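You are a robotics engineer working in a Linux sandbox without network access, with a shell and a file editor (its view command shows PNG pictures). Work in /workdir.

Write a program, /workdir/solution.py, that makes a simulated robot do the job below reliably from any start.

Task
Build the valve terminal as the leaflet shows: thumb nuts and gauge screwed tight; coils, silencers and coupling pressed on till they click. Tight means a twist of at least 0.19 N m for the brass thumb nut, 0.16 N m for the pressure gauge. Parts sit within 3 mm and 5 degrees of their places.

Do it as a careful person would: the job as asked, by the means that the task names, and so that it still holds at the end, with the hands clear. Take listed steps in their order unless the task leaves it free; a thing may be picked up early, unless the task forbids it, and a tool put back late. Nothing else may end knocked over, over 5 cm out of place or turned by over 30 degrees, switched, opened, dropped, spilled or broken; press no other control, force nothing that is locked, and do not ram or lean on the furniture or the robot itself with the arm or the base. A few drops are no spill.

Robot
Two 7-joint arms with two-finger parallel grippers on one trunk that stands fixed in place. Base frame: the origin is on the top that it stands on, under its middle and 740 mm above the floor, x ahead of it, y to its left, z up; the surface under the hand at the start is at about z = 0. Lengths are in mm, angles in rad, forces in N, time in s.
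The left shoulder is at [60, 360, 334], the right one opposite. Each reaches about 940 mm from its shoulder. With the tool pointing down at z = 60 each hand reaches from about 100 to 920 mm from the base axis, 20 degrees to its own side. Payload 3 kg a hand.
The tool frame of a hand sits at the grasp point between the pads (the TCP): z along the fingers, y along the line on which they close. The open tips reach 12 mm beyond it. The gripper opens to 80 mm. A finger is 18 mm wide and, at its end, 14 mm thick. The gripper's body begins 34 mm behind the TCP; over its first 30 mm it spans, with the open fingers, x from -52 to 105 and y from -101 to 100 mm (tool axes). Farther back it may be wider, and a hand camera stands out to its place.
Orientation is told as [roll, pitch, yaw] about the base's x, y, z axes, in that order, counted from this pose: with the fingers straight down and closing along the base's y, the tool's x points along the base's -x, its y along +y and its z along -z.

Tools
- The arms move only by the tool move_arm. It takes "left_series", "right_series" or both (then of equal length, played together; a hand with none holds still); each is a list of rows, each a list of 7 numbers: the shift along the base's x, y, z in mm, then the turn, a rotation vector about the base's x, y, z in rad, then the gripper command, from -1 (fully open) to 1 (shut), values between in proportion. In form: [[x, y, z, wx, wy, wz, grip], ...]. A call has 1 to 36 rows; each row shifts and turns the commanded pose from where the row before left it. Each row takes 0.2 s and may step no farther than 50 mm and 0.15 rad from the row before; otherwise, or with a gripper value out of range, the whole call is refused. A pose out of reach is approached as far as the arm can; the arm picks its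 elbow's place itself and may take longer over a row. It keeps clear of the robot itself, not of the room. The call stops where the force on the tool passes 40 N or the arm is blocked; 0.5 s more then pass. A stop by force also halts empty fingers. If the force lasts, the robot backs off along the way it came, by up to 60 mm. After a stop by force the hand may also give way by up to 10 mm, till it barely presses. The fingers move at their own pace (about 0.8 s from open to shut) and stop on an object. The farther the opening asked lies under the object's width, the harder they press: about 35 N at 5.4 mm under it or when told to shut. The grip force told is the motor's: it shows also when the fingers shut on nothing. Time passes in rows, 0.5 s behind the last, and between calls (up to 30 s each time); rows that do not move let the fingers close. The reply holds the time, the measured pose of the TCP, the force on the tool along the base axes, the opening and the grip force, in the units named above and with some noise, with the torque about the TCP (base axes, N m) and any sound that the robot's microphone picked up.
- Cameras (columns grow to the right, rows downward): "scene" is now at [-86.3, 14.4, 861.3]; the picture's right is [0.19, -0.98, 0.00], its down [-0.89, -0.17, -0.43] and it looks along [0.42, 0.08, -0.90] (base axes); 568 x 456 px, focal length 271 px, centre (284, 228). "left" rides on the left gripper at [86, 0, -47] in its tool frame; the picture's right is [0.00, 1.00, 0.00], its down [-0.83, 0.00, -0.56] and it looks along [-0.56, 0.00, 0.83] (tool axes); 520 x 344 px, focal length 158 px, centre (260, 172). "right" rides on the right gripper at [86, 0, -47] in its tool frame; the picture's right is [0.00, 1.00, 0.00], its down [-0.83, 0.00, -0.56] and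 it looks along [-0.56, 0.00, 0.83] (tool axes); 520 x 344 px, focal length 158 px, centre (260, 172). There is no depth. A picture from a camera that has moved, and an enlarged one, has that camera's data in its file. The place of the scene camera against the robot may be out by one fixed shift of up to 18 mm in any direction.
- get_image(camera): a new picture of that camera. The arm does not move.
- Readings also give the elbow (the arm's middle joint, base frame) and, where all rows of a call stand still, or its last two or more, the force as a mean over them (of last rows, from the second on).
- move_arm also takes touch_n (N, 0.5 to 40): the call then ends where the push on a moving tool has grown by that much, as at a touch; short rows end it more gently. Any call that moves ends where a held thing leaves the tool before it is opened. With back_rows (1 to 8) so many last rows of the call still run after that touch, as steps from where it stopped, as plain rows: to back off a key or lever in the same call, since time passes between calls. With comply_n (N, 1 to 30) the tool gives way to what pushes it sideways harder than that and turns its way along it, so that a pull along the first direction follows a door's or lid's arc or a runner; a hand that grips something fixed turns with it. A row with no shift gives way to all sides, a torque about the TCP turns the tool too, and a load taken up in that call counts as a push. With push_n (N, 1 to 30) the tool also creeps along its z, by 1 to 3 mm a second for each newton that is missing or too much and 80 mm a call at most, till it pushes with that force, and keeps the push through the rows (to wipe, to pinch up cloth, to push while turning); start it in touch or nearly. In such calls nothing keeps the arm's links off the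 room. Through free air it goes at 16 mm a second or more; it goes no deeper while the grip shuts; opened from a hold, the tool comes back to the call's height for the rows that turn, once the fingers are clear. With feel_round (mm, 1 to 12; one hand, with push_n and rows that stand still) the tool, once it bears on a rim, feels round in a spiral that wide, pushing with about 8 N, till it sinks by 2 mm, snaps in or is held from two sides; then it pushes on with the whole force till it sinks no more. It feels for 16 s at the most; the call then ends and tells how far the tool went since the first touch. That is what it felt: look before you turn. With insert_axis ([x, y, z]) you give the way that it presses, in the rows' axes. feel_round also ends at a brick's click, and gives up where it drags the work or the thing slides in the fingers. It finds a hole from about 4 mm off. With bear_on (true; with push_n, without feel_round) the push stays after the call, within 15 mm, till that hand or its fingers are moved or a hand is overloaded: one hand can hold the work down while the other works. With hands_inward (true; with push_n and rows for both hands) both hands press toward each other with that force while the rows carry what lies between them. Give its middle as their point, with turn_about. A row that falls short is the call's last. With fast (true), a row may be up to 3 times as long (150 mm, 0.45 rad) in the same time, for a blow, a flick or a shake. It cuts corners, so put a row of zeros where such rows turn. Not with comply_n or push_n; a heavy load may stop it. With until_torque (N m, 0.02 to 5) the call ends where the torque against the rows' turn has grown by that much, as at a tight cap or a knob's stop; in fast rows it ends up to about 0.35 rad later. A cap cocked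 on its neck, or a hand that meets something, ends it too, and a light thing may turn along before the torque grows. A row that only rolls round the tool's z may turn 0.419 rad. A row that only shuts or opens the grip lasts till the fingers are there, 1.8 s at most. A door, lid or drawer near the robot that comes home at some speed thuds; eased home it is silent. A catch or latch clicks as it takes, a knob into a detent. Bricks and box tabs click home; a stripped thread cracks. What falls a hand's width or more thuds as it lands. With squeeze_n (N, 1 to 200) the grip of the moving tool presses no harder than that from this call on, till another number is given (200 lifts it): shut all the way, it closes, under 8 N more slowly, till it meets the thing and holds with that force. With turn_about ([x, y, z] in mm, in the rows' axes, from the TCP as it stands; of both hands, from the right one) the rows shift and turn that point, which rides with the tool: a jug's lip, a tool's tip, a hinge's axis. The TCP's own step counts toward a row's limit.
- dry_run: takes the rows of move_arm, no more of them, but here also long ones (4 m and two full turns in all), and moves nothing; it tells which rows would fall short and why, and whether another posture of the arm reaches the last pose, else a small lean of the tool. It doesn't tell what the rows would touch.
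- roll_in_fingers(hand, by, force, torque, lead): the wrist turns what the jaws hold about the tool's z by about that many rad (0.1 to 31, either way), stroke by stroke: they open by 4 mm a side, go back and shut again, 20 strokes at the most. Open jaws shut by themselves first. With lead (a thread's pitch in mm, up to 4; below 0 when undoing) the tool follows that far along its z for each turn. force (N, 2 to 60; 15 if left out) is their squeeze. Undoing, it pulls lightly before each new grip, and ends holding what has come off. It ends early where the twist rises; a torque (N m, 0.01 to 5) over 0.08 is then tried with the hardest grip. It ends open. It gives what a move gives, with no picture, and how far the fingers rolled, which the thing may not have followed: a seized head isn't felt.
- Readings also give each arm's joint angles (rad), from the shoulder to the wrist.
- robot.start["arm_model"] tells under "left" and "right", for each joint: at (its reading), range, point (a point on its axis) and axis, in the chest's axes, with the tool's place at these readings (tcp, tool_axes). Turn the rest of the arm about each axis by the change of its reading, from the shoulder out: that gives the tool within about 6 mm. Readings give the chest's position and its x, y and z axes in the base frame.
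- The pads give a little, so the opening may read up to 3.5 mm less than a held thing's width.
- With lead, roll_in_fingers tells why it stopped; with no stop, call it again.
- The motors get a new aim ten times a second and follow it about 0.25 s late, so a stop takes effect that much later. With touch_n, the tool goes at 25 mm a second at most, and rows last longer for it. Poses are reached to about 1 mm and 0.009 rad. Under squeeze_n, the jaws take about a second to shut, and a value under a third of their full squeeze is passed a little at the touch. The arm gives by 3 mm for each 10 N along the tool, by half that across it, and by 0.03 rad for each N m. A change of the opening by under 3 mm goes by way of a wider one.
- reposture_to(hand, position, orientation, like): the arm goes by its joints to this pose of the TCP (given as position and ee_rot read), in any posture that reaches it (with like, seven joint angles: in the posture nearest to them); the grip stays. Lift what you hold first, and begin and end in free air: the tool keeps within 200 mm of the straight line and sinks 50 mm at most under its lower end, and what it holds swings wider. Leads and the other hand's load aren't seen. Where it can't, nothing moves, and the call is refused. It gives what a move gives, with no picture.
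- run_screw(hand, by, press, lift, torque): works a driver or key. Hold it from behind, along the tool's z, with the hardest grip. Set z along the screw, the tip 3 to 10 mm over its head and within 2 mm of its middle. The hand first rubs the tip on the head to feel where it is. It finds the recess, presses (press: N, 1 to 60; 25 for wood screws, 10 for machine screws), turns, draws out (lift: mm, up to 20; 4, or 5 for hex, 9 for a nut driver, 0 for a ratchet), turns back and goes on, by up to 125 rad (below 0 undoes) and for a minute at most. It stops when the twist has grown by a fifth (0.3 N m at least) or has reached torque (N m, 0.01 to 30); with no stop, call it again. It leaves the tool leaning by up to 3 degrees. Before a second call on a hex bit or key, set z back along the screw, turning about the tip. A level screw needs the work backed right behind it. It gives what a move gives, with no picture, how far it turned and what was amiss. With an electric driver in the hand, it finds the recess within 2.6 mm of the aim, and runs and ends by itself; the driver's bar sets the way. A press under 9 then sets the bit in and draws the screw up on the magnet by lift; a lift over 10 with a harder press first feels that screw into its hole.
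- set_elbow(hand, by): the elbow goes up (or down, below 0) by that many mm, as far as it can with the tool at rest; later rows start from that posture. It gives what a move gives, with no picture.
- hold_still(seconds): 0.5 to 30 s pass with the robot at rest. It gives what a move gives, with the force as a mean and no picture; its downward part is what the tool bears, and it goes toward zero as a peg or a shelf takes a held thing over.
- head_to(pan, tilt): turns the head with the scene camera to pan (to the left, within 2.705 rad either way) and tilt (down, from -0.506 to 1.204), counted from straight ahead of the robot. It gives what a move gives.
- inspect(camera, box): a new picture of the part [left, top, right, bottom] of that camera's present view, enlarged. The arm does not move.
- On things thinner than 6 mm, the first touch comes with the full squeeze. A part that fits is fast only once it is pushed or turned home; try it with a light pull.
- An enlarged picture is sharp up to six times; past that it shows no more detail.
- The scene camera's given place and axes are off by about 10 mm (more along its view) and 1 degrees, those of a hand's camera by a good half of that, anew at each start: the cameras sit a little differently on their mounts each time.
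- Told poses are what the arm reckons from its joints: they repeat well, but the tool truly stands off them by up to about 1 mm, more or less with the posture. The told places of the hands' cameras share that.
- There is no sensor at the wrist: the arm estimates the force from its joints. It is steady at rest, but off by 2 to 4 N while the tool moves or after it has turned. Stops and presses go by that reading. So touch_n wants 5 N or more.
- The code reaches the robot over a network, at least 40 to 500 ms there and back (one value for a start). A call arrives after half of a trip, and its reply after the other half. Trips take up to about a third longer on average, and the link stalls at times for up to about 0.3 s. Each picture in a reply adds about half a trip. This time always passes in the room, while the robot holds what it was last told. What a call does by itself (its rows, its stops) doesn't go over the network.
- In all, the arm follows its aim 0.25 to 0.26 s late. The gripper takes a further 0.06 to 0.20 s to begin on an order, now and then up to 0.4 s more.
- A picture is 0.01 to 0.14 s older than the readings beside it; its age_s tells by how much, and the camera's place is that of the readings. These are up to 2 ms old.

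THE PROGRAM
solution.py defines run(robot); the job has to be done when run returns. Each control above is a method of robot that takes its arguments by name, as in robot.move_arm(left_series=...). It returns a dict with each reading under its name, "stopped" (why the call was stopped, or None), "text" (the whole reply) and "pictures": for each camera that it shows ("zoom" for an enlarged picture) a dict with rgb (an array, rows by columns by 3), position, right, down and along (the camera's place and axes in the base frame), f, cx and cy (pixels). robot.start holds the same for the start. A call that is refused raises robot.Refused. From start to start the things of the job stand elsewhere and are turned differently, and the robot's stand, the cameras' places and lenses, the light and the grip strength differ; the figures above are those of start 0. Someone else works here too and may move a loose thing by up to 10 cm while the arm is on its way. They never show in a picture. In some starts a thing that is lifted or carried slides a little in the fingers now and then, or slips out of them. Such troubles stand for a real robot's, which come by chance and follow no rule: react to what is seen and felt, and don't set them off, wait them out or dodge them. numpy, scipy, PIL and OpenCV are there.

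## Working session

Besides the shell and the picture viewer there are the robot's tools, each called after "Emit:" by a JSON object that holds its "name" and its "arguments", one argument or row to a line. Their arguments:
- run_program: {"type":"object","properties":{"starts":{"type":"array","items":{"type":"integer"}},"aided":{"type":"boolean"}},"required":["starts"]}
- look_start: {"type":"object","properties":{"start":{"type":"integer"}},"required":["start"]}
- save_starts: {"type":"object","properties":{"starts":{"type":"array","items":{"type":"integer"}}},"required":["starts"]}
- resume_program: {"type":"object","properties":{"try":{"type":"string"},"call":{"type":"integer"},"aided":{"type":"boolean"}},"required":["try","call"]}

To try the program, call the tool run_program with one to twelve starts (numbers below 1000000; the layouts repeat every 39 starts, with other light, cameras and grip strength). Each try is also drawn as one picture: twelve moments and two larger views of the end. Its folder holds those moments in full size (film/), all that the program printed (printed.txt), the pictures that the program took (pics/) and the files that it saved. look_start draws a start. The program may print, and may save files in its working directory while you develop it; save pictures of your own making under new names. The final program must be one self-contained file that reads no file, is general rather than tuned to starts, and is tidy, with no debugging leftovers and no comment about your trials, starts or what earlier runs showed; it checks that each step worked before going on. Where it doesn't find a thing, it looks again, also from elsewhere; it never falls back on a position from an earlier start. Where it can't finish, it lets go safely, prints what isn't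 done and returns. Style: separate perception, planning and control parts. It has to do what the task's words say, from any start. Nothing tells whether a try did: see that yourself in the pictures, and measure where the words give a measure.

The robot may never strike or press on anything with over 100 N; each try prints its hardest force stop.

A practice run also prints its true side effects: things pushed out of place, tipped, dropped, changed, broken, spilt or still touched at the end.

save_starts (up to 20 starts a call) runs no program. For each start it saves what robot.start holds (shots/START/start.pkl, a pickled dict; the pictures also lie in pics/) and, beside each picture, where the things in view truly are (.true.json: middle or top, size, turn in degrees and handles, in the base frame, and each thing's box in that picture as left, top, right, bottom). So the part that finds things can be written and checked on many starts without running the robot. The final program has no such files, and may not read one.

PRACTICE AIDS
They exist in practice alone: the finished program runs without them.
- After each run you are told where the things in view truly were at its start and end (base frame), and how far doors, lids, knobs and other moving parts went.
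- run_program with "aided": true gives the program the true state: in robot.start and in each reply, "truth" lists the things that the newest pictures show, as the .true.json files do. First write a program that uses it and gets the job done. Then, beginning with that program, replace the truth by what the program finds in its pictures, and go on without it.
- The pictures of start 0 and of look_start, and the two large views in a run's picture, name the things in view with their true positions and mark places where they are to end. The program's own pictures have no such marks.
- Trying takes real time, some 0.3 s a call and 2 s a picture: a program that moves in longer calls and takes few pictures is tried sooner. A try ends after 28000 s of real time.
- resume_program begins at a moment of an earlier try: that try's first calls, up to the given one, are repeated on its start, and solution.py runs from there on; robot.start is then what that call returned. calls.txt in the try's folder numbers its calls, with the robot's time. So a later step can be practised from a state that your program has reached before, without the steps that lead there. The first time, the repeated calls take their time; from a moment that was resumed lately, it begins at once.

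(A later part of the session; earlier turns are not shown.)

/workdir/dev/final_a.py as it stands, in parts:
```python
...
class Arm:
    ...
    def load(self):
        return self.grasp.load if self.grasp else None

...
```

View /workdir/dev/last2.png

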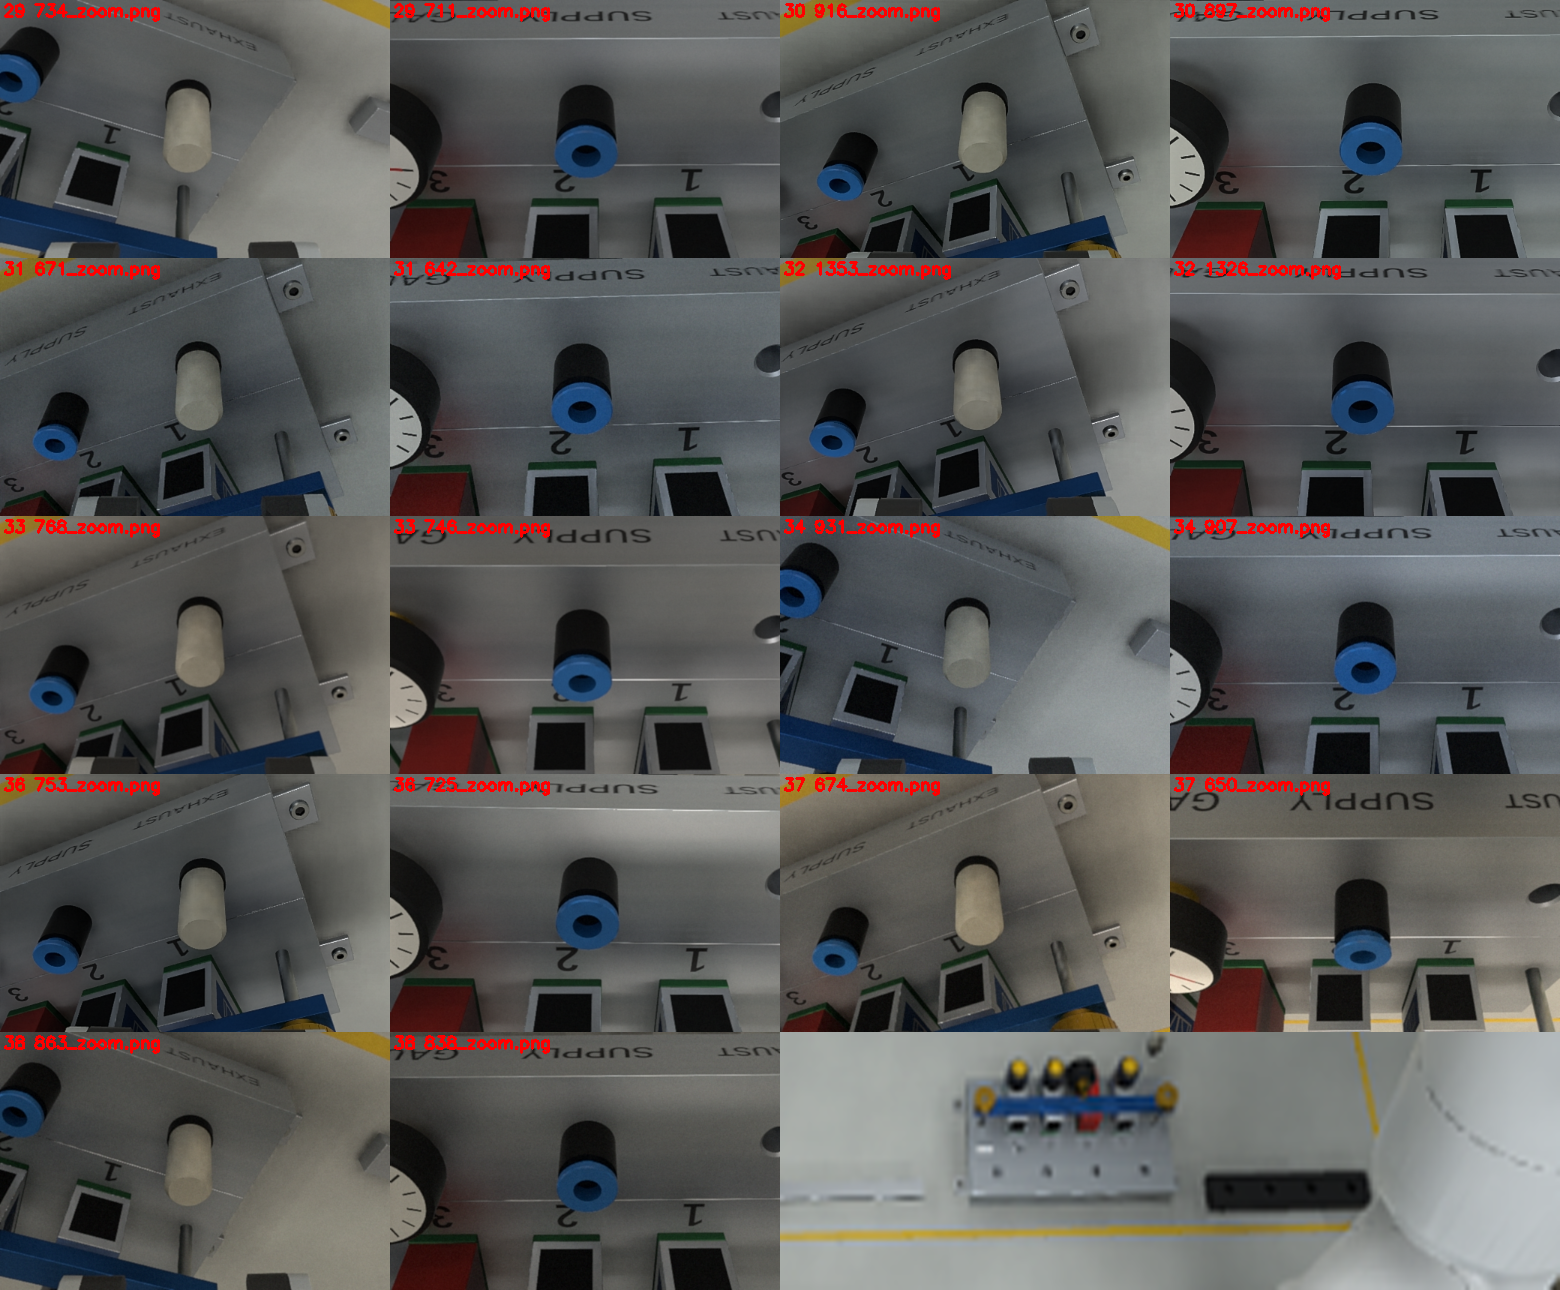

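```bash
cd /workdir && cat > dev/t95.py <<'E'
import glob,cv2,json,numpy as np
d='/workdir/runs/047_start35'; fs=sorted(glob.glob(d+'/pics/*.png'),key=lambda p:int(p.split('/')[-1].split('_')[0]))
def sel(P,dist):
    out=[]
    for f in fs:
        j=json.load(open(f[:-3]+'json'))
        v=np.array(P)-j['position']; z=v@j['along']; u=j['cx']+j['f']*(v@j['right'])/z; w=j['cy']+j['f']*(v@j['down'])/z
        if z>0 and 30<u<490 and 20<w<324 and (np.linalg.norm(v)<dist or j['f']>900): out.append(f)
    return out
a=sel((395,-492,25),330); b=sel((356,-209,78),260)
print([f.split('/')[-1][:3] for f in a]); print([f.split('/')[-1][:3] for f in b])
E
python dev/t95.py
```

```text
['022', '089', '308', '310', '402', '407', '724', '757', '782', '805']
['032', '035', '039', '043', '046', '060', '063', '067', '071', '074', '145', '154', '170', '178', '222', '245', '250', '267', '274', '291', '296', '319', '324', '328', '542', '548', '560', '578', '738', '745']
```

```bash
cd /workdir && python - <<'E'
import cv2,numpy as np,glob
ims=[]
for n in ('089','308','310','319','324','328','542','738','745'):
    f=glob.glob(f'/workdir/runs/047_start35/pics/{n}_*.png')[0]; im=cv2.resize(cv2.imread(f),(480,318)); cv2.putText(im,n,(3,18),0,.6,(0,0,255),2); ims.append(im)
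cv2.imwrite('/workdir/dev/g35.png',np.vstack([np.hstack(ims[i:i+3]) for i in range(0,9,3)]))
E
```

```text
(no output)
```

View /workdir/dev/g35.png

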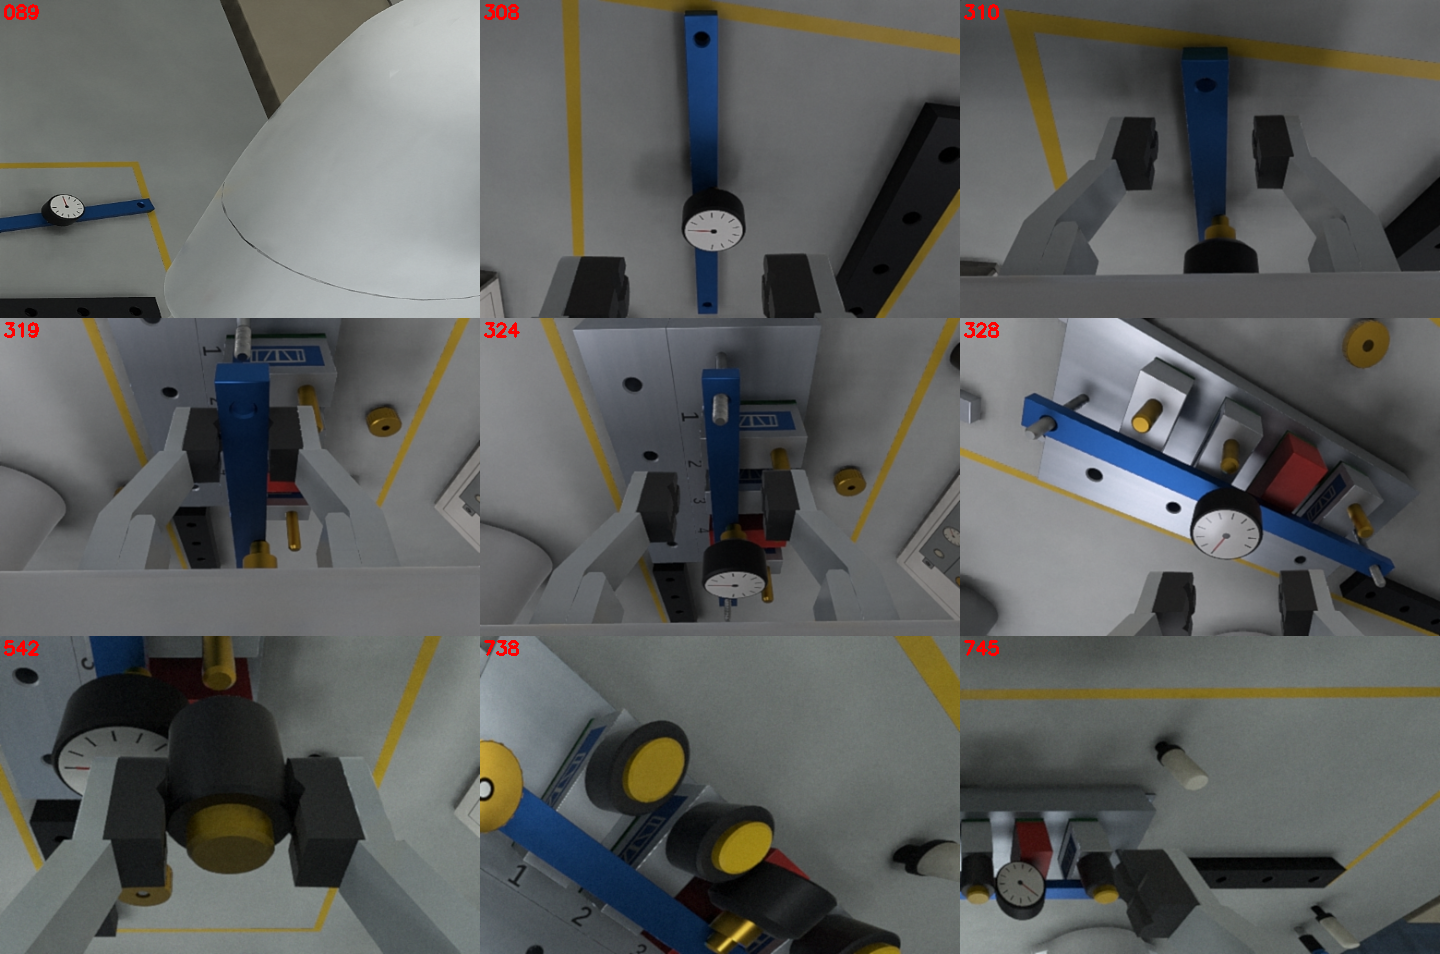

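```bash
cd /workdir && cmp solution.py dev/final_a.py && echo same && wc -l solution.py && python dev/lint.py; ls
```

```text
same
2323 solution.py
unused: []
dups []
long []
['        print(f"trying again: {mishap}")', '            print(f"giving up: {trouble}")', '        print(f"not done: {work} the {step.part.name}")']
build.py
dev
pics
runs
shots
solution.py
src
start0
```

```bash
cd /workdir && cat src/f_job.py
```

```text
# ======================================================================================================================
# The job
# ======================================================================================================================

def around(point, reach, height=0.0):
    """The corners of a box on the table round a point."""
    return np.array([*point[:2], height / 2]) + CORNERS * (reach, reach, height / 2)


class Job:
    """Works through the leaflet's steps with one arm at a time, while the other waits at the side."""

    ATTEMPTS = 30

    def __init__(self, robot):
        self.robot, self.scene = robot, Camera(robot, "scene")
        self.arms = {side: Arm(robot, side) for side in SIDES}
        self.arm = self.bench = self.planner = None
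        self.aim = self.last_seen = None
        self.thread_left = [step.part.thread for step in STEPS]  # by the count of turns
        self.agenda, self.astray, self.unconfirmed, self.failures = list(agenda()), False, False, 0

    # Getting to know the bench ----------------------------------------------------------------------------------------

    def overview(self, pan, points):
        self.robot.head_to(pan=pan, tilt=1.2)
        told = camera_pose(self.robot.get_image(camera="scene")["pictures"]["scene"])
        screens = MAST + [each for arm in self.arms.values() for each in arm.links.screens(arm.joints)]
        return self.scene.views(told, points, 4.2, screens)

    def sight_manifold(self):
        """Finds the manifold with the scene camera. Gives it, the head's pan and the views."""
        region = np.array([350, 0, 0]) + CORNERS * (270, 700, 0)
        for pan, yaws in ((0, 3), (0.5, 105), (-0.5, 105)):
            views = self.overview(pan, region)
            manifold = find_manifold(views, region.min(0), region.max(0), 0.03 * np.arange(-yaws, yaws + 1))
            if manifold and manifold.match > 0.5:
                return manifold, pan, views
        raise Mishap("the manifold was not found")

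    def calibrate_hand(self, arm, manifold):
        """Finds how a hand's camera sits on its mount. Gives the manifold's pose as that arm measures it, or None."""
        room = Room([Thing(SURROUNDINGS, manifold), usual_leaflet(manifold)])
        top = carried(manifold, MANIFOLD.solids[0].middle + CORNERS * (80, 125, 14))
        views, sightings = [], []
        for tool in calibration_poses(arm.links, manifold):
            if arm.gets_to(tool, room):
                view, = arm.look(top)
                yaws = bearing(manifold[:3, 0]) + 0.03 * np.arange(-1, 2)
                sighting = find_manifold([view], top.min(0) - 30, top.max(0) + 30, yaws)
                views.append(view)
                if sighting:
                    sightings.append((view, sighting.pose))
        arm.park(room)
        arm.camera.correction, measured = calibrate_closely(views, sightings, manifold) or (np.eye(4), None)
        return measured

    def prepare(self):
        """Parks the arms, calibrates the cameras on the manifold, and takes stock of the bench."""
        for arm in self.arms.values():
            arm.rise(308)
            arm.move(drawn_in(arm.links, arm.aim, 420))
            arm.park(Room([Thing(UNSEEN, pose())]))
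        sighting, self.pan, views = self.sight_manifold()
        frames, rough = {}, raised(sighting.pose, -sighting.pose[2, 3])
        for arm in sorted(self.arms.values(), key=lambda arm: arm.links.polar(rough)[0]):
            frame = self.calibrate_hand(arm, next(iter(frames.values()), rough))
            if frame is not None:
                frames[arm.side] = frame
        if not frames:
            raise Mishap("neither hand's camera made out the manifold")
        self.bench = Bench(frames)
        self.planner = Planner(self.bench)
        self.scene.correction = calibrate(views, [(views[0], sighting.pose)], self.bench.frame, 0.01)[0]
        views = self.overview(self.pan, self.bench.spots)
        behind = around(carried(self.bench.frame, (280, 0, 0)), 280)
        leaflet = find_leaflet(Ground(views, behind.min(0), behind.max(0)), self.bench.frame)
        self.bench.fix(leaflet or usual_leaflet(self.bench.frame))
        self.bench.take_stock(views, self.bench.spots)
        return True

    def use(self, side):
        """Makes one arm, or none, the working one, after parking the one that has worked so far."""
        if self.arm and self.arm.side != side:
            self.arm.park(self.planner.room())
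        self.arm = self.arms.get(side)

    def look_over(self, point, heading=0.0):
        """Takes stock round a point with a hand's camera."""
        room, busy = self.planner.room(), self.arm and self.arm.side
        options = [(cost + (side != busy), side, tool) for side, links in self.planner.arms.items()
                   for cost, tool in itertools.islice(lookouts(links, point * (1, 1, 0), heading, room), 2)]
        self.bench.seen |= norm(self.bench.spots[:, :2] - point[:2], axis=1) < 40
        for _, side, tool in sorted(options, key=lambda option: option[0]):
            self.use(side)
            self.arm.asked = 80.0
            if self.arm.gets_to(tool, room):
                self.bench.take_stock(self.arm.look(around(point, 200, 50), 1.9), around(point, 240))
                return

    def search(self):
        """Looks about ever more widely, pausing after each look. A part that has gone astray is looked for first."""
        if self.astray:
            self.look_over(self.last_seen, heading_of(self.arm.tool))
            self.astray = False
        yield
        if self.last_seen is not None:
            for heading in (PI / 2, -PI / 2):
                self.look_over(self.last_seen, heading)
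                yield
            self.use(None)
            self.bench.seen[:] = False
            self.bench.take_stock(self.overview(self.pan, self.bench.spots), self.bench.spots)
            yield
        for heading in (0.0, PI):
            while (spot := blind_spot(self.bench.spots[~self.bench.seen], self.bench.frame)) is not None:
                self.look_over(spot, heading)
                yield
            self.bench.seen[:] = heading > 0

    # Taking a part ----------------------------------------------------------------------------------------------------

    def choose(self, step, things):
        """A plan for one of the things that the step can use, else for one that is in the way of these."""
        busy, parts = self.arm and self.arm.side, [thing for thing in things if thing.kind in PARTS]
        wanted = [thing for thing in parts if thing.kind is step.part]
        plan = (self.planner.plan(step, list(filter(self.planner.is_urgent, parts)), busy)
                or self.planner.plan(step, wanted, busy) or self.planner.drag(wanted))
        hemmed_in = [thing for thing in self.bench.loose if thing.kind is step.part]
        for reach in (35, 110):
            plan = plan or self.planner.plan(step, [thing for thing in parts if thing.kind is not step.part
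                                                    and distance(thing.points(), hemmed_in) < reach], busy)
        if wanted and not plan:
            self.last_seen = wanted[0].middle
        return plan

    def go_above(self, plan):
        self.use(plan.side)
        self.aim, self.last_seen, self.arm.asked = plan.pick.tool, plan.thing.middle, min(plan.pick.opening, 80.0)
        self.arm.travel(lifted(self.aim, plan.grasp and plan.grasp.load), self.planner.room(), then=[self.aim])

    def approach(self, step):
        """Brings a hand over a part for the step. Gives a plan made from a close look at it, and that look."""
        for _ in self.search():
            for _ in range(4):
                plan = self.choose(step, self.bench.loose)
                if not plan:
                    break
                self.go_above(plan)
                views = self.arm.look(np.vstack([around(plan.thing.middle, 65, 30), plan.thing.points()]))
                plan.thing.match = 0.0
                found = self.bench.take_stock(views, around(plan.thing.middle, 170))
                plan = self.choose(step, [thing for thing in found if norm(thing.middle - plan.thing.middle) < 35])
                if plan and plan.side == self.arm.side:
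                    if norm(difference(self.aim, plan.pick.tool)[1]) > 0.15:
                        self.go_above(plan)
                    return plan, views
                self.planner.setbacks.append((self.arm.side, self.aim))
        raise LookupError(f"no {step.part.name} was found that the hands can take")

    def drag(self, plan):
        """Presses on a part with the fingertips and draws it over the table."""
        arm, tool = self.arm, plan.pick.tool
        arm.move(lifted(tool), raised(tool, 10))
        arm.settle(raised(tool, 4))
        arm.press(7, 1.4)
        arm.play(between(arm.aim, moved(arm.aim, plan.drag), 5), push_n=7)
        self.bench.loose.remove(plan.thing)
        self.bench.loose.append(Thing(plan.thing.kind, moved(plan.thing.pose, plan.drag)))
        arm.rise()

    def fetch(self, plan, views):
        """Takes up a part, after a last look from just above it."""
        arm, thing = self.arm, plan.thing
        hover = lifted(plan.pick.tool, height=thing.points()[:, 2].max() + 8)
        arm.move(lifted(hover), hover)
        close = arm.look(carried(thing.pose, thing.kind.middle + CORNERS * (thing.kind.size / 2 + 10)))
        latest = fit_resting(close, thing, self.bench.built())
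        if latest.match < 0.4 or norm(latest.pose[:3, 3] - thing.pose[:3, 3]) > 3:
            self.bench.loose.remove(thing)
            self.astray = latest.match < 0.7
            self.bench.loose += [] if self.astray else [latest]
            raise Mishap(f"the {thing.kind.name} does not lie as it was seen")
        change = fit_pose(views + close, latest, ON_LEVEL, self.bench.built(), reach=1.5).pose @ inv(thing.pose)
        if not thing.kind.period and thing.tilt() < 0.3:
            change = pose(carried(change, thing.middle) - thing.middle)
        pick = corrected(plan.pick, change)
        arm.move(pick @ inv(plan.pick.tool) @ hover)
        arm.settle(pick)
        arm.take(plan.grasp._replace(load=squared(as_held(Thing(thing.kind, change @ thing.pose), arm.tool))))
        self.bench.loose.remove(thing)
        self.failures = 0
        arm.rise()

    # Putting it on ----------------------------------------------------------------------------------------------------

    def check_load(self):
        """Looks how the part sits in the fingers."""
        arm, kind = self.arm, self.arm.load.kind
        if not arm.holds():
            raise Mishap(f"the {kind.name} has left the fingers")
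        corners = carried(arm.load.pose, kind.middle + CORNERS * (kind.size / 2 + 8))
        load = fit_load(arm.look(carried(arm.tool, corners)), arm.tool, arm.load)
        if load.match > 0.3:
            arm.grasp = arm.grasp._replace(load=load)

    def carry(self, choose_place, above):
        """Carries the part to just above a place, looking at it on the way and choosing anew if it has slid."""
        arm = self.arm
        for _ in range(3):
            place, load = choose_place(), arm.load
            if place.tool is None:
                return None
            self.aim, hover = place.tool, raised(place.tool, above)
            arm.travel(lifted(hover, load), self.planner.room(), then=[hover, place.tool])
            arm.move(raised(hover, 12))
            self.check_load()
            shift, turn = difference(load.pose, arm.load.pose)
            if norm(shift) < 2 and norm(turn) < 0.05:
                place = place._replace(tool=place.tool @ load.pose @ inv(arm.load.pose))
                arm.settle(raised(place.tool, above), arm.load.pose[:3, 3])
                return place
        raise Mishap(f"the {arm.load.kind.name} keeps sliding in the fingers")

    def set_down(self):
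        """Sets the part down in a free place, from which it is easier to take."""
        arm = self.arm
        place = self.carry(lambda: self.planner.resting(arm.side, arm.grasp), 5)
        if not place:
            raise Mishap(f"there is no place to set the {arm.load.kind.name} down")
        arm.press(6, 1.2)
        thing = Thing(arm.load.kind, arm.tool @ arm.load.pose).settled()
        arm.release(place.opening)
        self.bench.loose.append(thing)
        self.planner.detours.append(thing.kind)
        self.last_seen = thing.middle
        arm.rise()

    def insert(self, step):
        """Pushes the part from just above its seat onto it, or onto the beginning of its thread."""
        arm, part = self.arm, step.part

        def short():
            return (arm.tool @ arm.load.pose)[2, 3] - step.seat[2, 3] - part.thread

        engaged = (part.entry - part.thread) / 2
        room_under_tips = carried(arm.tool, finger_corners(arm.opening))[:, 2].min() - MANIFOLD_TOP - 1.5
        if room_under_tips < short() and not part.clicks:
            arm.play(between(arm.aim, raised(arm.aim, -room_under_tips), 1.4), touch_n=6)
            if short() < engaged:
                return
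        clicked, before = False, np.inf
        while not clicked and 1 < short() < before - 1:
            before, clicked = short(), arm.press(8, short() / 12 + 0.8, comply_n=3)
        if not clicked and short() > engaged:
            clicked = arm.press(10, 1, feel_round=3)
        for force in (16, 24, 30) if part.clicks else ():
            if not clicked and short() < engaged:
                clicked = arm.press(force, 1.5, comply_n=3)
        if not clicked and short() > engaged:
            self.check_load()
        if not clicked and (part.clicks or short() > engaged):
            raise Mishap(f"the {part.name} stays {short():.1f} mm short of its seat")

    def sight_on_seat(self, step, views):
        """Adds a look at the seat to the views. Gives the part as they all show it there or on its thread, or None."""
        seat, part = self.bench.seat(step, self.arm.side), step.part
        views += self.arm.look(carried(seat, part.middle + CORNERS * (part.size / 2 + 14)))
        return fit_seated(views, Thing(part, seat), [each for each in self.bench.built()
                                                     if each is not self.bench.on_seat(step)])

    def confirm(self, step):
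        """Makes sure that the part is on its seat, looking from other sides if need be."""
        arm, seat = self.arm, self.bench.seat(step, self.arm.side)
        self.last_seen, self.astray = seat[:3, 3], True
        arm.rise()
        views, others = [], lookouts(arm.links, seat[:3, 3], heading_of(arm.tool) + PI / 2, self.planner.room())
        for _, tool in [(0, arm.aim), *itertools.islice(others, 0, 4, 3)]:
            if (tool is arm.aim or arm.gets_to(tool, self.planner.room())) and self.sight_on_seat(step, views):
                self.bench.seated.append(Thing(step.part, raised(seat, step.part.thread)))
                self.astray = self.unconfirmed = False
                return True
        self.unconfirmed = False
        raise Mishap(f"the {step.part.name} is not seen on its seat")

    def put_on(self, step):
        """Gets a part and puts it on. Tells whether it did, or only moved a part to get at it better."""
        if self.unconfirmed:
            return self.confirm(step)
        if not (self.arm and self.arm.grasp):
            plan, views = self.approach(step)
            if not plan.grasp:
                self.drag(plan)
                return False
            self.fetch(plan, views)
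        arm, part = self.arm, step.part
        place = arm.load.kind is part and self.failures < 2 and self.carry(
            lambda: self.planner.seating(arm.side, step, arm.grasp), part.entry - part.thread + 5)
        if not place:
            self.set_down()
            return False
        self.insert(step)
        self.unconfirmed = True
        arm.release(place.opening)
        return self.confirm(step)

    # Screwing ---------------------------------------------------------------------------------------------------------

    def go_to_thread(self, step):
        """Brings open fingers to both sides of the part where it stands on its thread. Gives the way to turn it."""
        stroke, height = self.planner.stroke(step, self.arm and self.arm.side), max(self.thread_left[step.number], 0)
        if not stroke:
            raise LookupError(f"neither hand can turn the {step.part.name}")
        self.use(stroke.side)
        arm, self.aim, self.arm.asked = self.arm, stroke.tool, stroke.opening
        sweep = [moved(stroke.tool, turn=(0, 0, -angle)) for angle in np.linspace(0, stroke.angle, 4)]
        arm.travel(lifted(stroke.tool), self.planner.room(), then=sweep)
        arm.move(raised(stroke.tool, height + 16))
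        arm.settle(raised(stroke.tool, height))
        return stroke

    def regrip(self, step, stroke):
        self.arm.regrip(raised(stroke.tool, max(self.thread_left[step.number], 0)), stroke.opening)
        if abs(self.arm.opening - step.part.widths[1]) > 3.5:
            raise Mishap(f"the fingers closed to {self.arm.opening} mm on the {step.part.name}")

    def turn(self, step, angle):
        advance = angle / (2 * PI) * THREAD_PITCH
        self.arm.screw(angle, np.clip(self.thread_left[step.number], 0, advance))
        self.thread_left[step.number] -= advance

    def tighten(self, step, stroke):
        """Turns the part on till fresh grips keep meeting more than the twist asked. Tells whether they did.

        The pads slip before the thread is harmed. Shutting on the part may ease it, so a turn always comes last.
        """
        firm = 0
        for _ in range(10):
            self.regrip(step, stroke)
            met = self.arm.meets(TIGHT[step.part])
            self.turn(step, min(stroke.angle, 0.15 if met else 0.8))
            firm = firm + 1 if met else max(firm - 0.5, 0)
            if firm >= 2:
                return True
        return False

    def screw(self, step, tight):
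        """Screws a part down till it nearly bears on its seat, or till it is tight if asked."""
        part, stroke = step.part, self.go_to_thread(step)
        while (way := self.thread_left[step.number] + (GIVE[part] if tight else -0.3)) > 0.01:
            self.regrip(step, stroke)
            self.turn(step, min(stroke.angle, 2 * PI * way / THREAD_PITCH))
        firm = tight and self.tighten(step, stroke)
        self.arm.grip(stroke.opening)
        self.arm.rise()
        seen = self.sight_on_seat(step, [])
        height = max(seen.pose[2, 3] - step.seat[2, 3], 0) if seen else 0
        self.bench.seated[step.number] = Thing(part, raised(self.bench.seat(step, stroke.side), height))
        if height > 1.5:
            self.thread_left[step.number] = height
            raise Mishap(f"the {part.name} stays {height:.1f} mm over its seat")
        if tight and not firm:
            raise Mishap(f"the twist on the {part.name} does not rise to {TIGHT[part]} N m")
        return True

    # The whole --------------------------------------------------------------------------------------------------------

    def recover(self, mishap):
        """Backs away after a mishap, with open fingers unless they still hold their part."""
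        print(f"trying again: {mishap}")
        arm = self.arm
        if not arm:
            return
        if self.aim is not None:
            self.planner.setbacks += [(arm.side, self.aim)] * (1 + isinstance(mishap, OutOfReach))
        self.failures += 1
        if arm.grasp and not arm.holds():
            self.last_seen, self.astray = arm.tool[:3, 3], True
        if arm.asked == 0 and not arm.holds():
            arm.release(arm.opening + 8)
        arm.play(between(arm.aim, lifted(arm.aim, arm.load), 15))

    def persist(self, action, *arguments):
        """Repeats an action until it tells that it has worked."""
        for _ in range(self.ATTEMPTS):
            try:
                if action(*arguments):
                    return
            except (Mishap, self.robot.Refused) as mishap:
                self.recover(mishap)
        raise LookupError("too many attempts have failed")

    def build(self):
        self.persist(self.prepare)
        while self.agenda:
            work, step = self.agenda[0]
            self.last_seen, self.planner.detours = None, []
            if work == PUT_ON:
                self.persist(self.put_on, step)
            else:
                self.persist(self.screw, step, work == TIGHTEN)
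            self.agenda.pop(0)

    def withdraw(self):
        """Sets down what the hand may still hold, and parks the arm."""
        if self.arm and self.arm.grasp:
            self.set_down()
        self.use(None)
        return True


def run(robot):
    job = Job(robot)
    for stage in (job.build, lambda: job.persist(job.withdraw)):
        try:
            stage()
        except (Mishap, LookupError, robot.Refused) as trouble:
            print(f"giving up: {trouble}")
    for work, step in job.agenda:
        print(f"not done: {work} the {step.part.name}")
```

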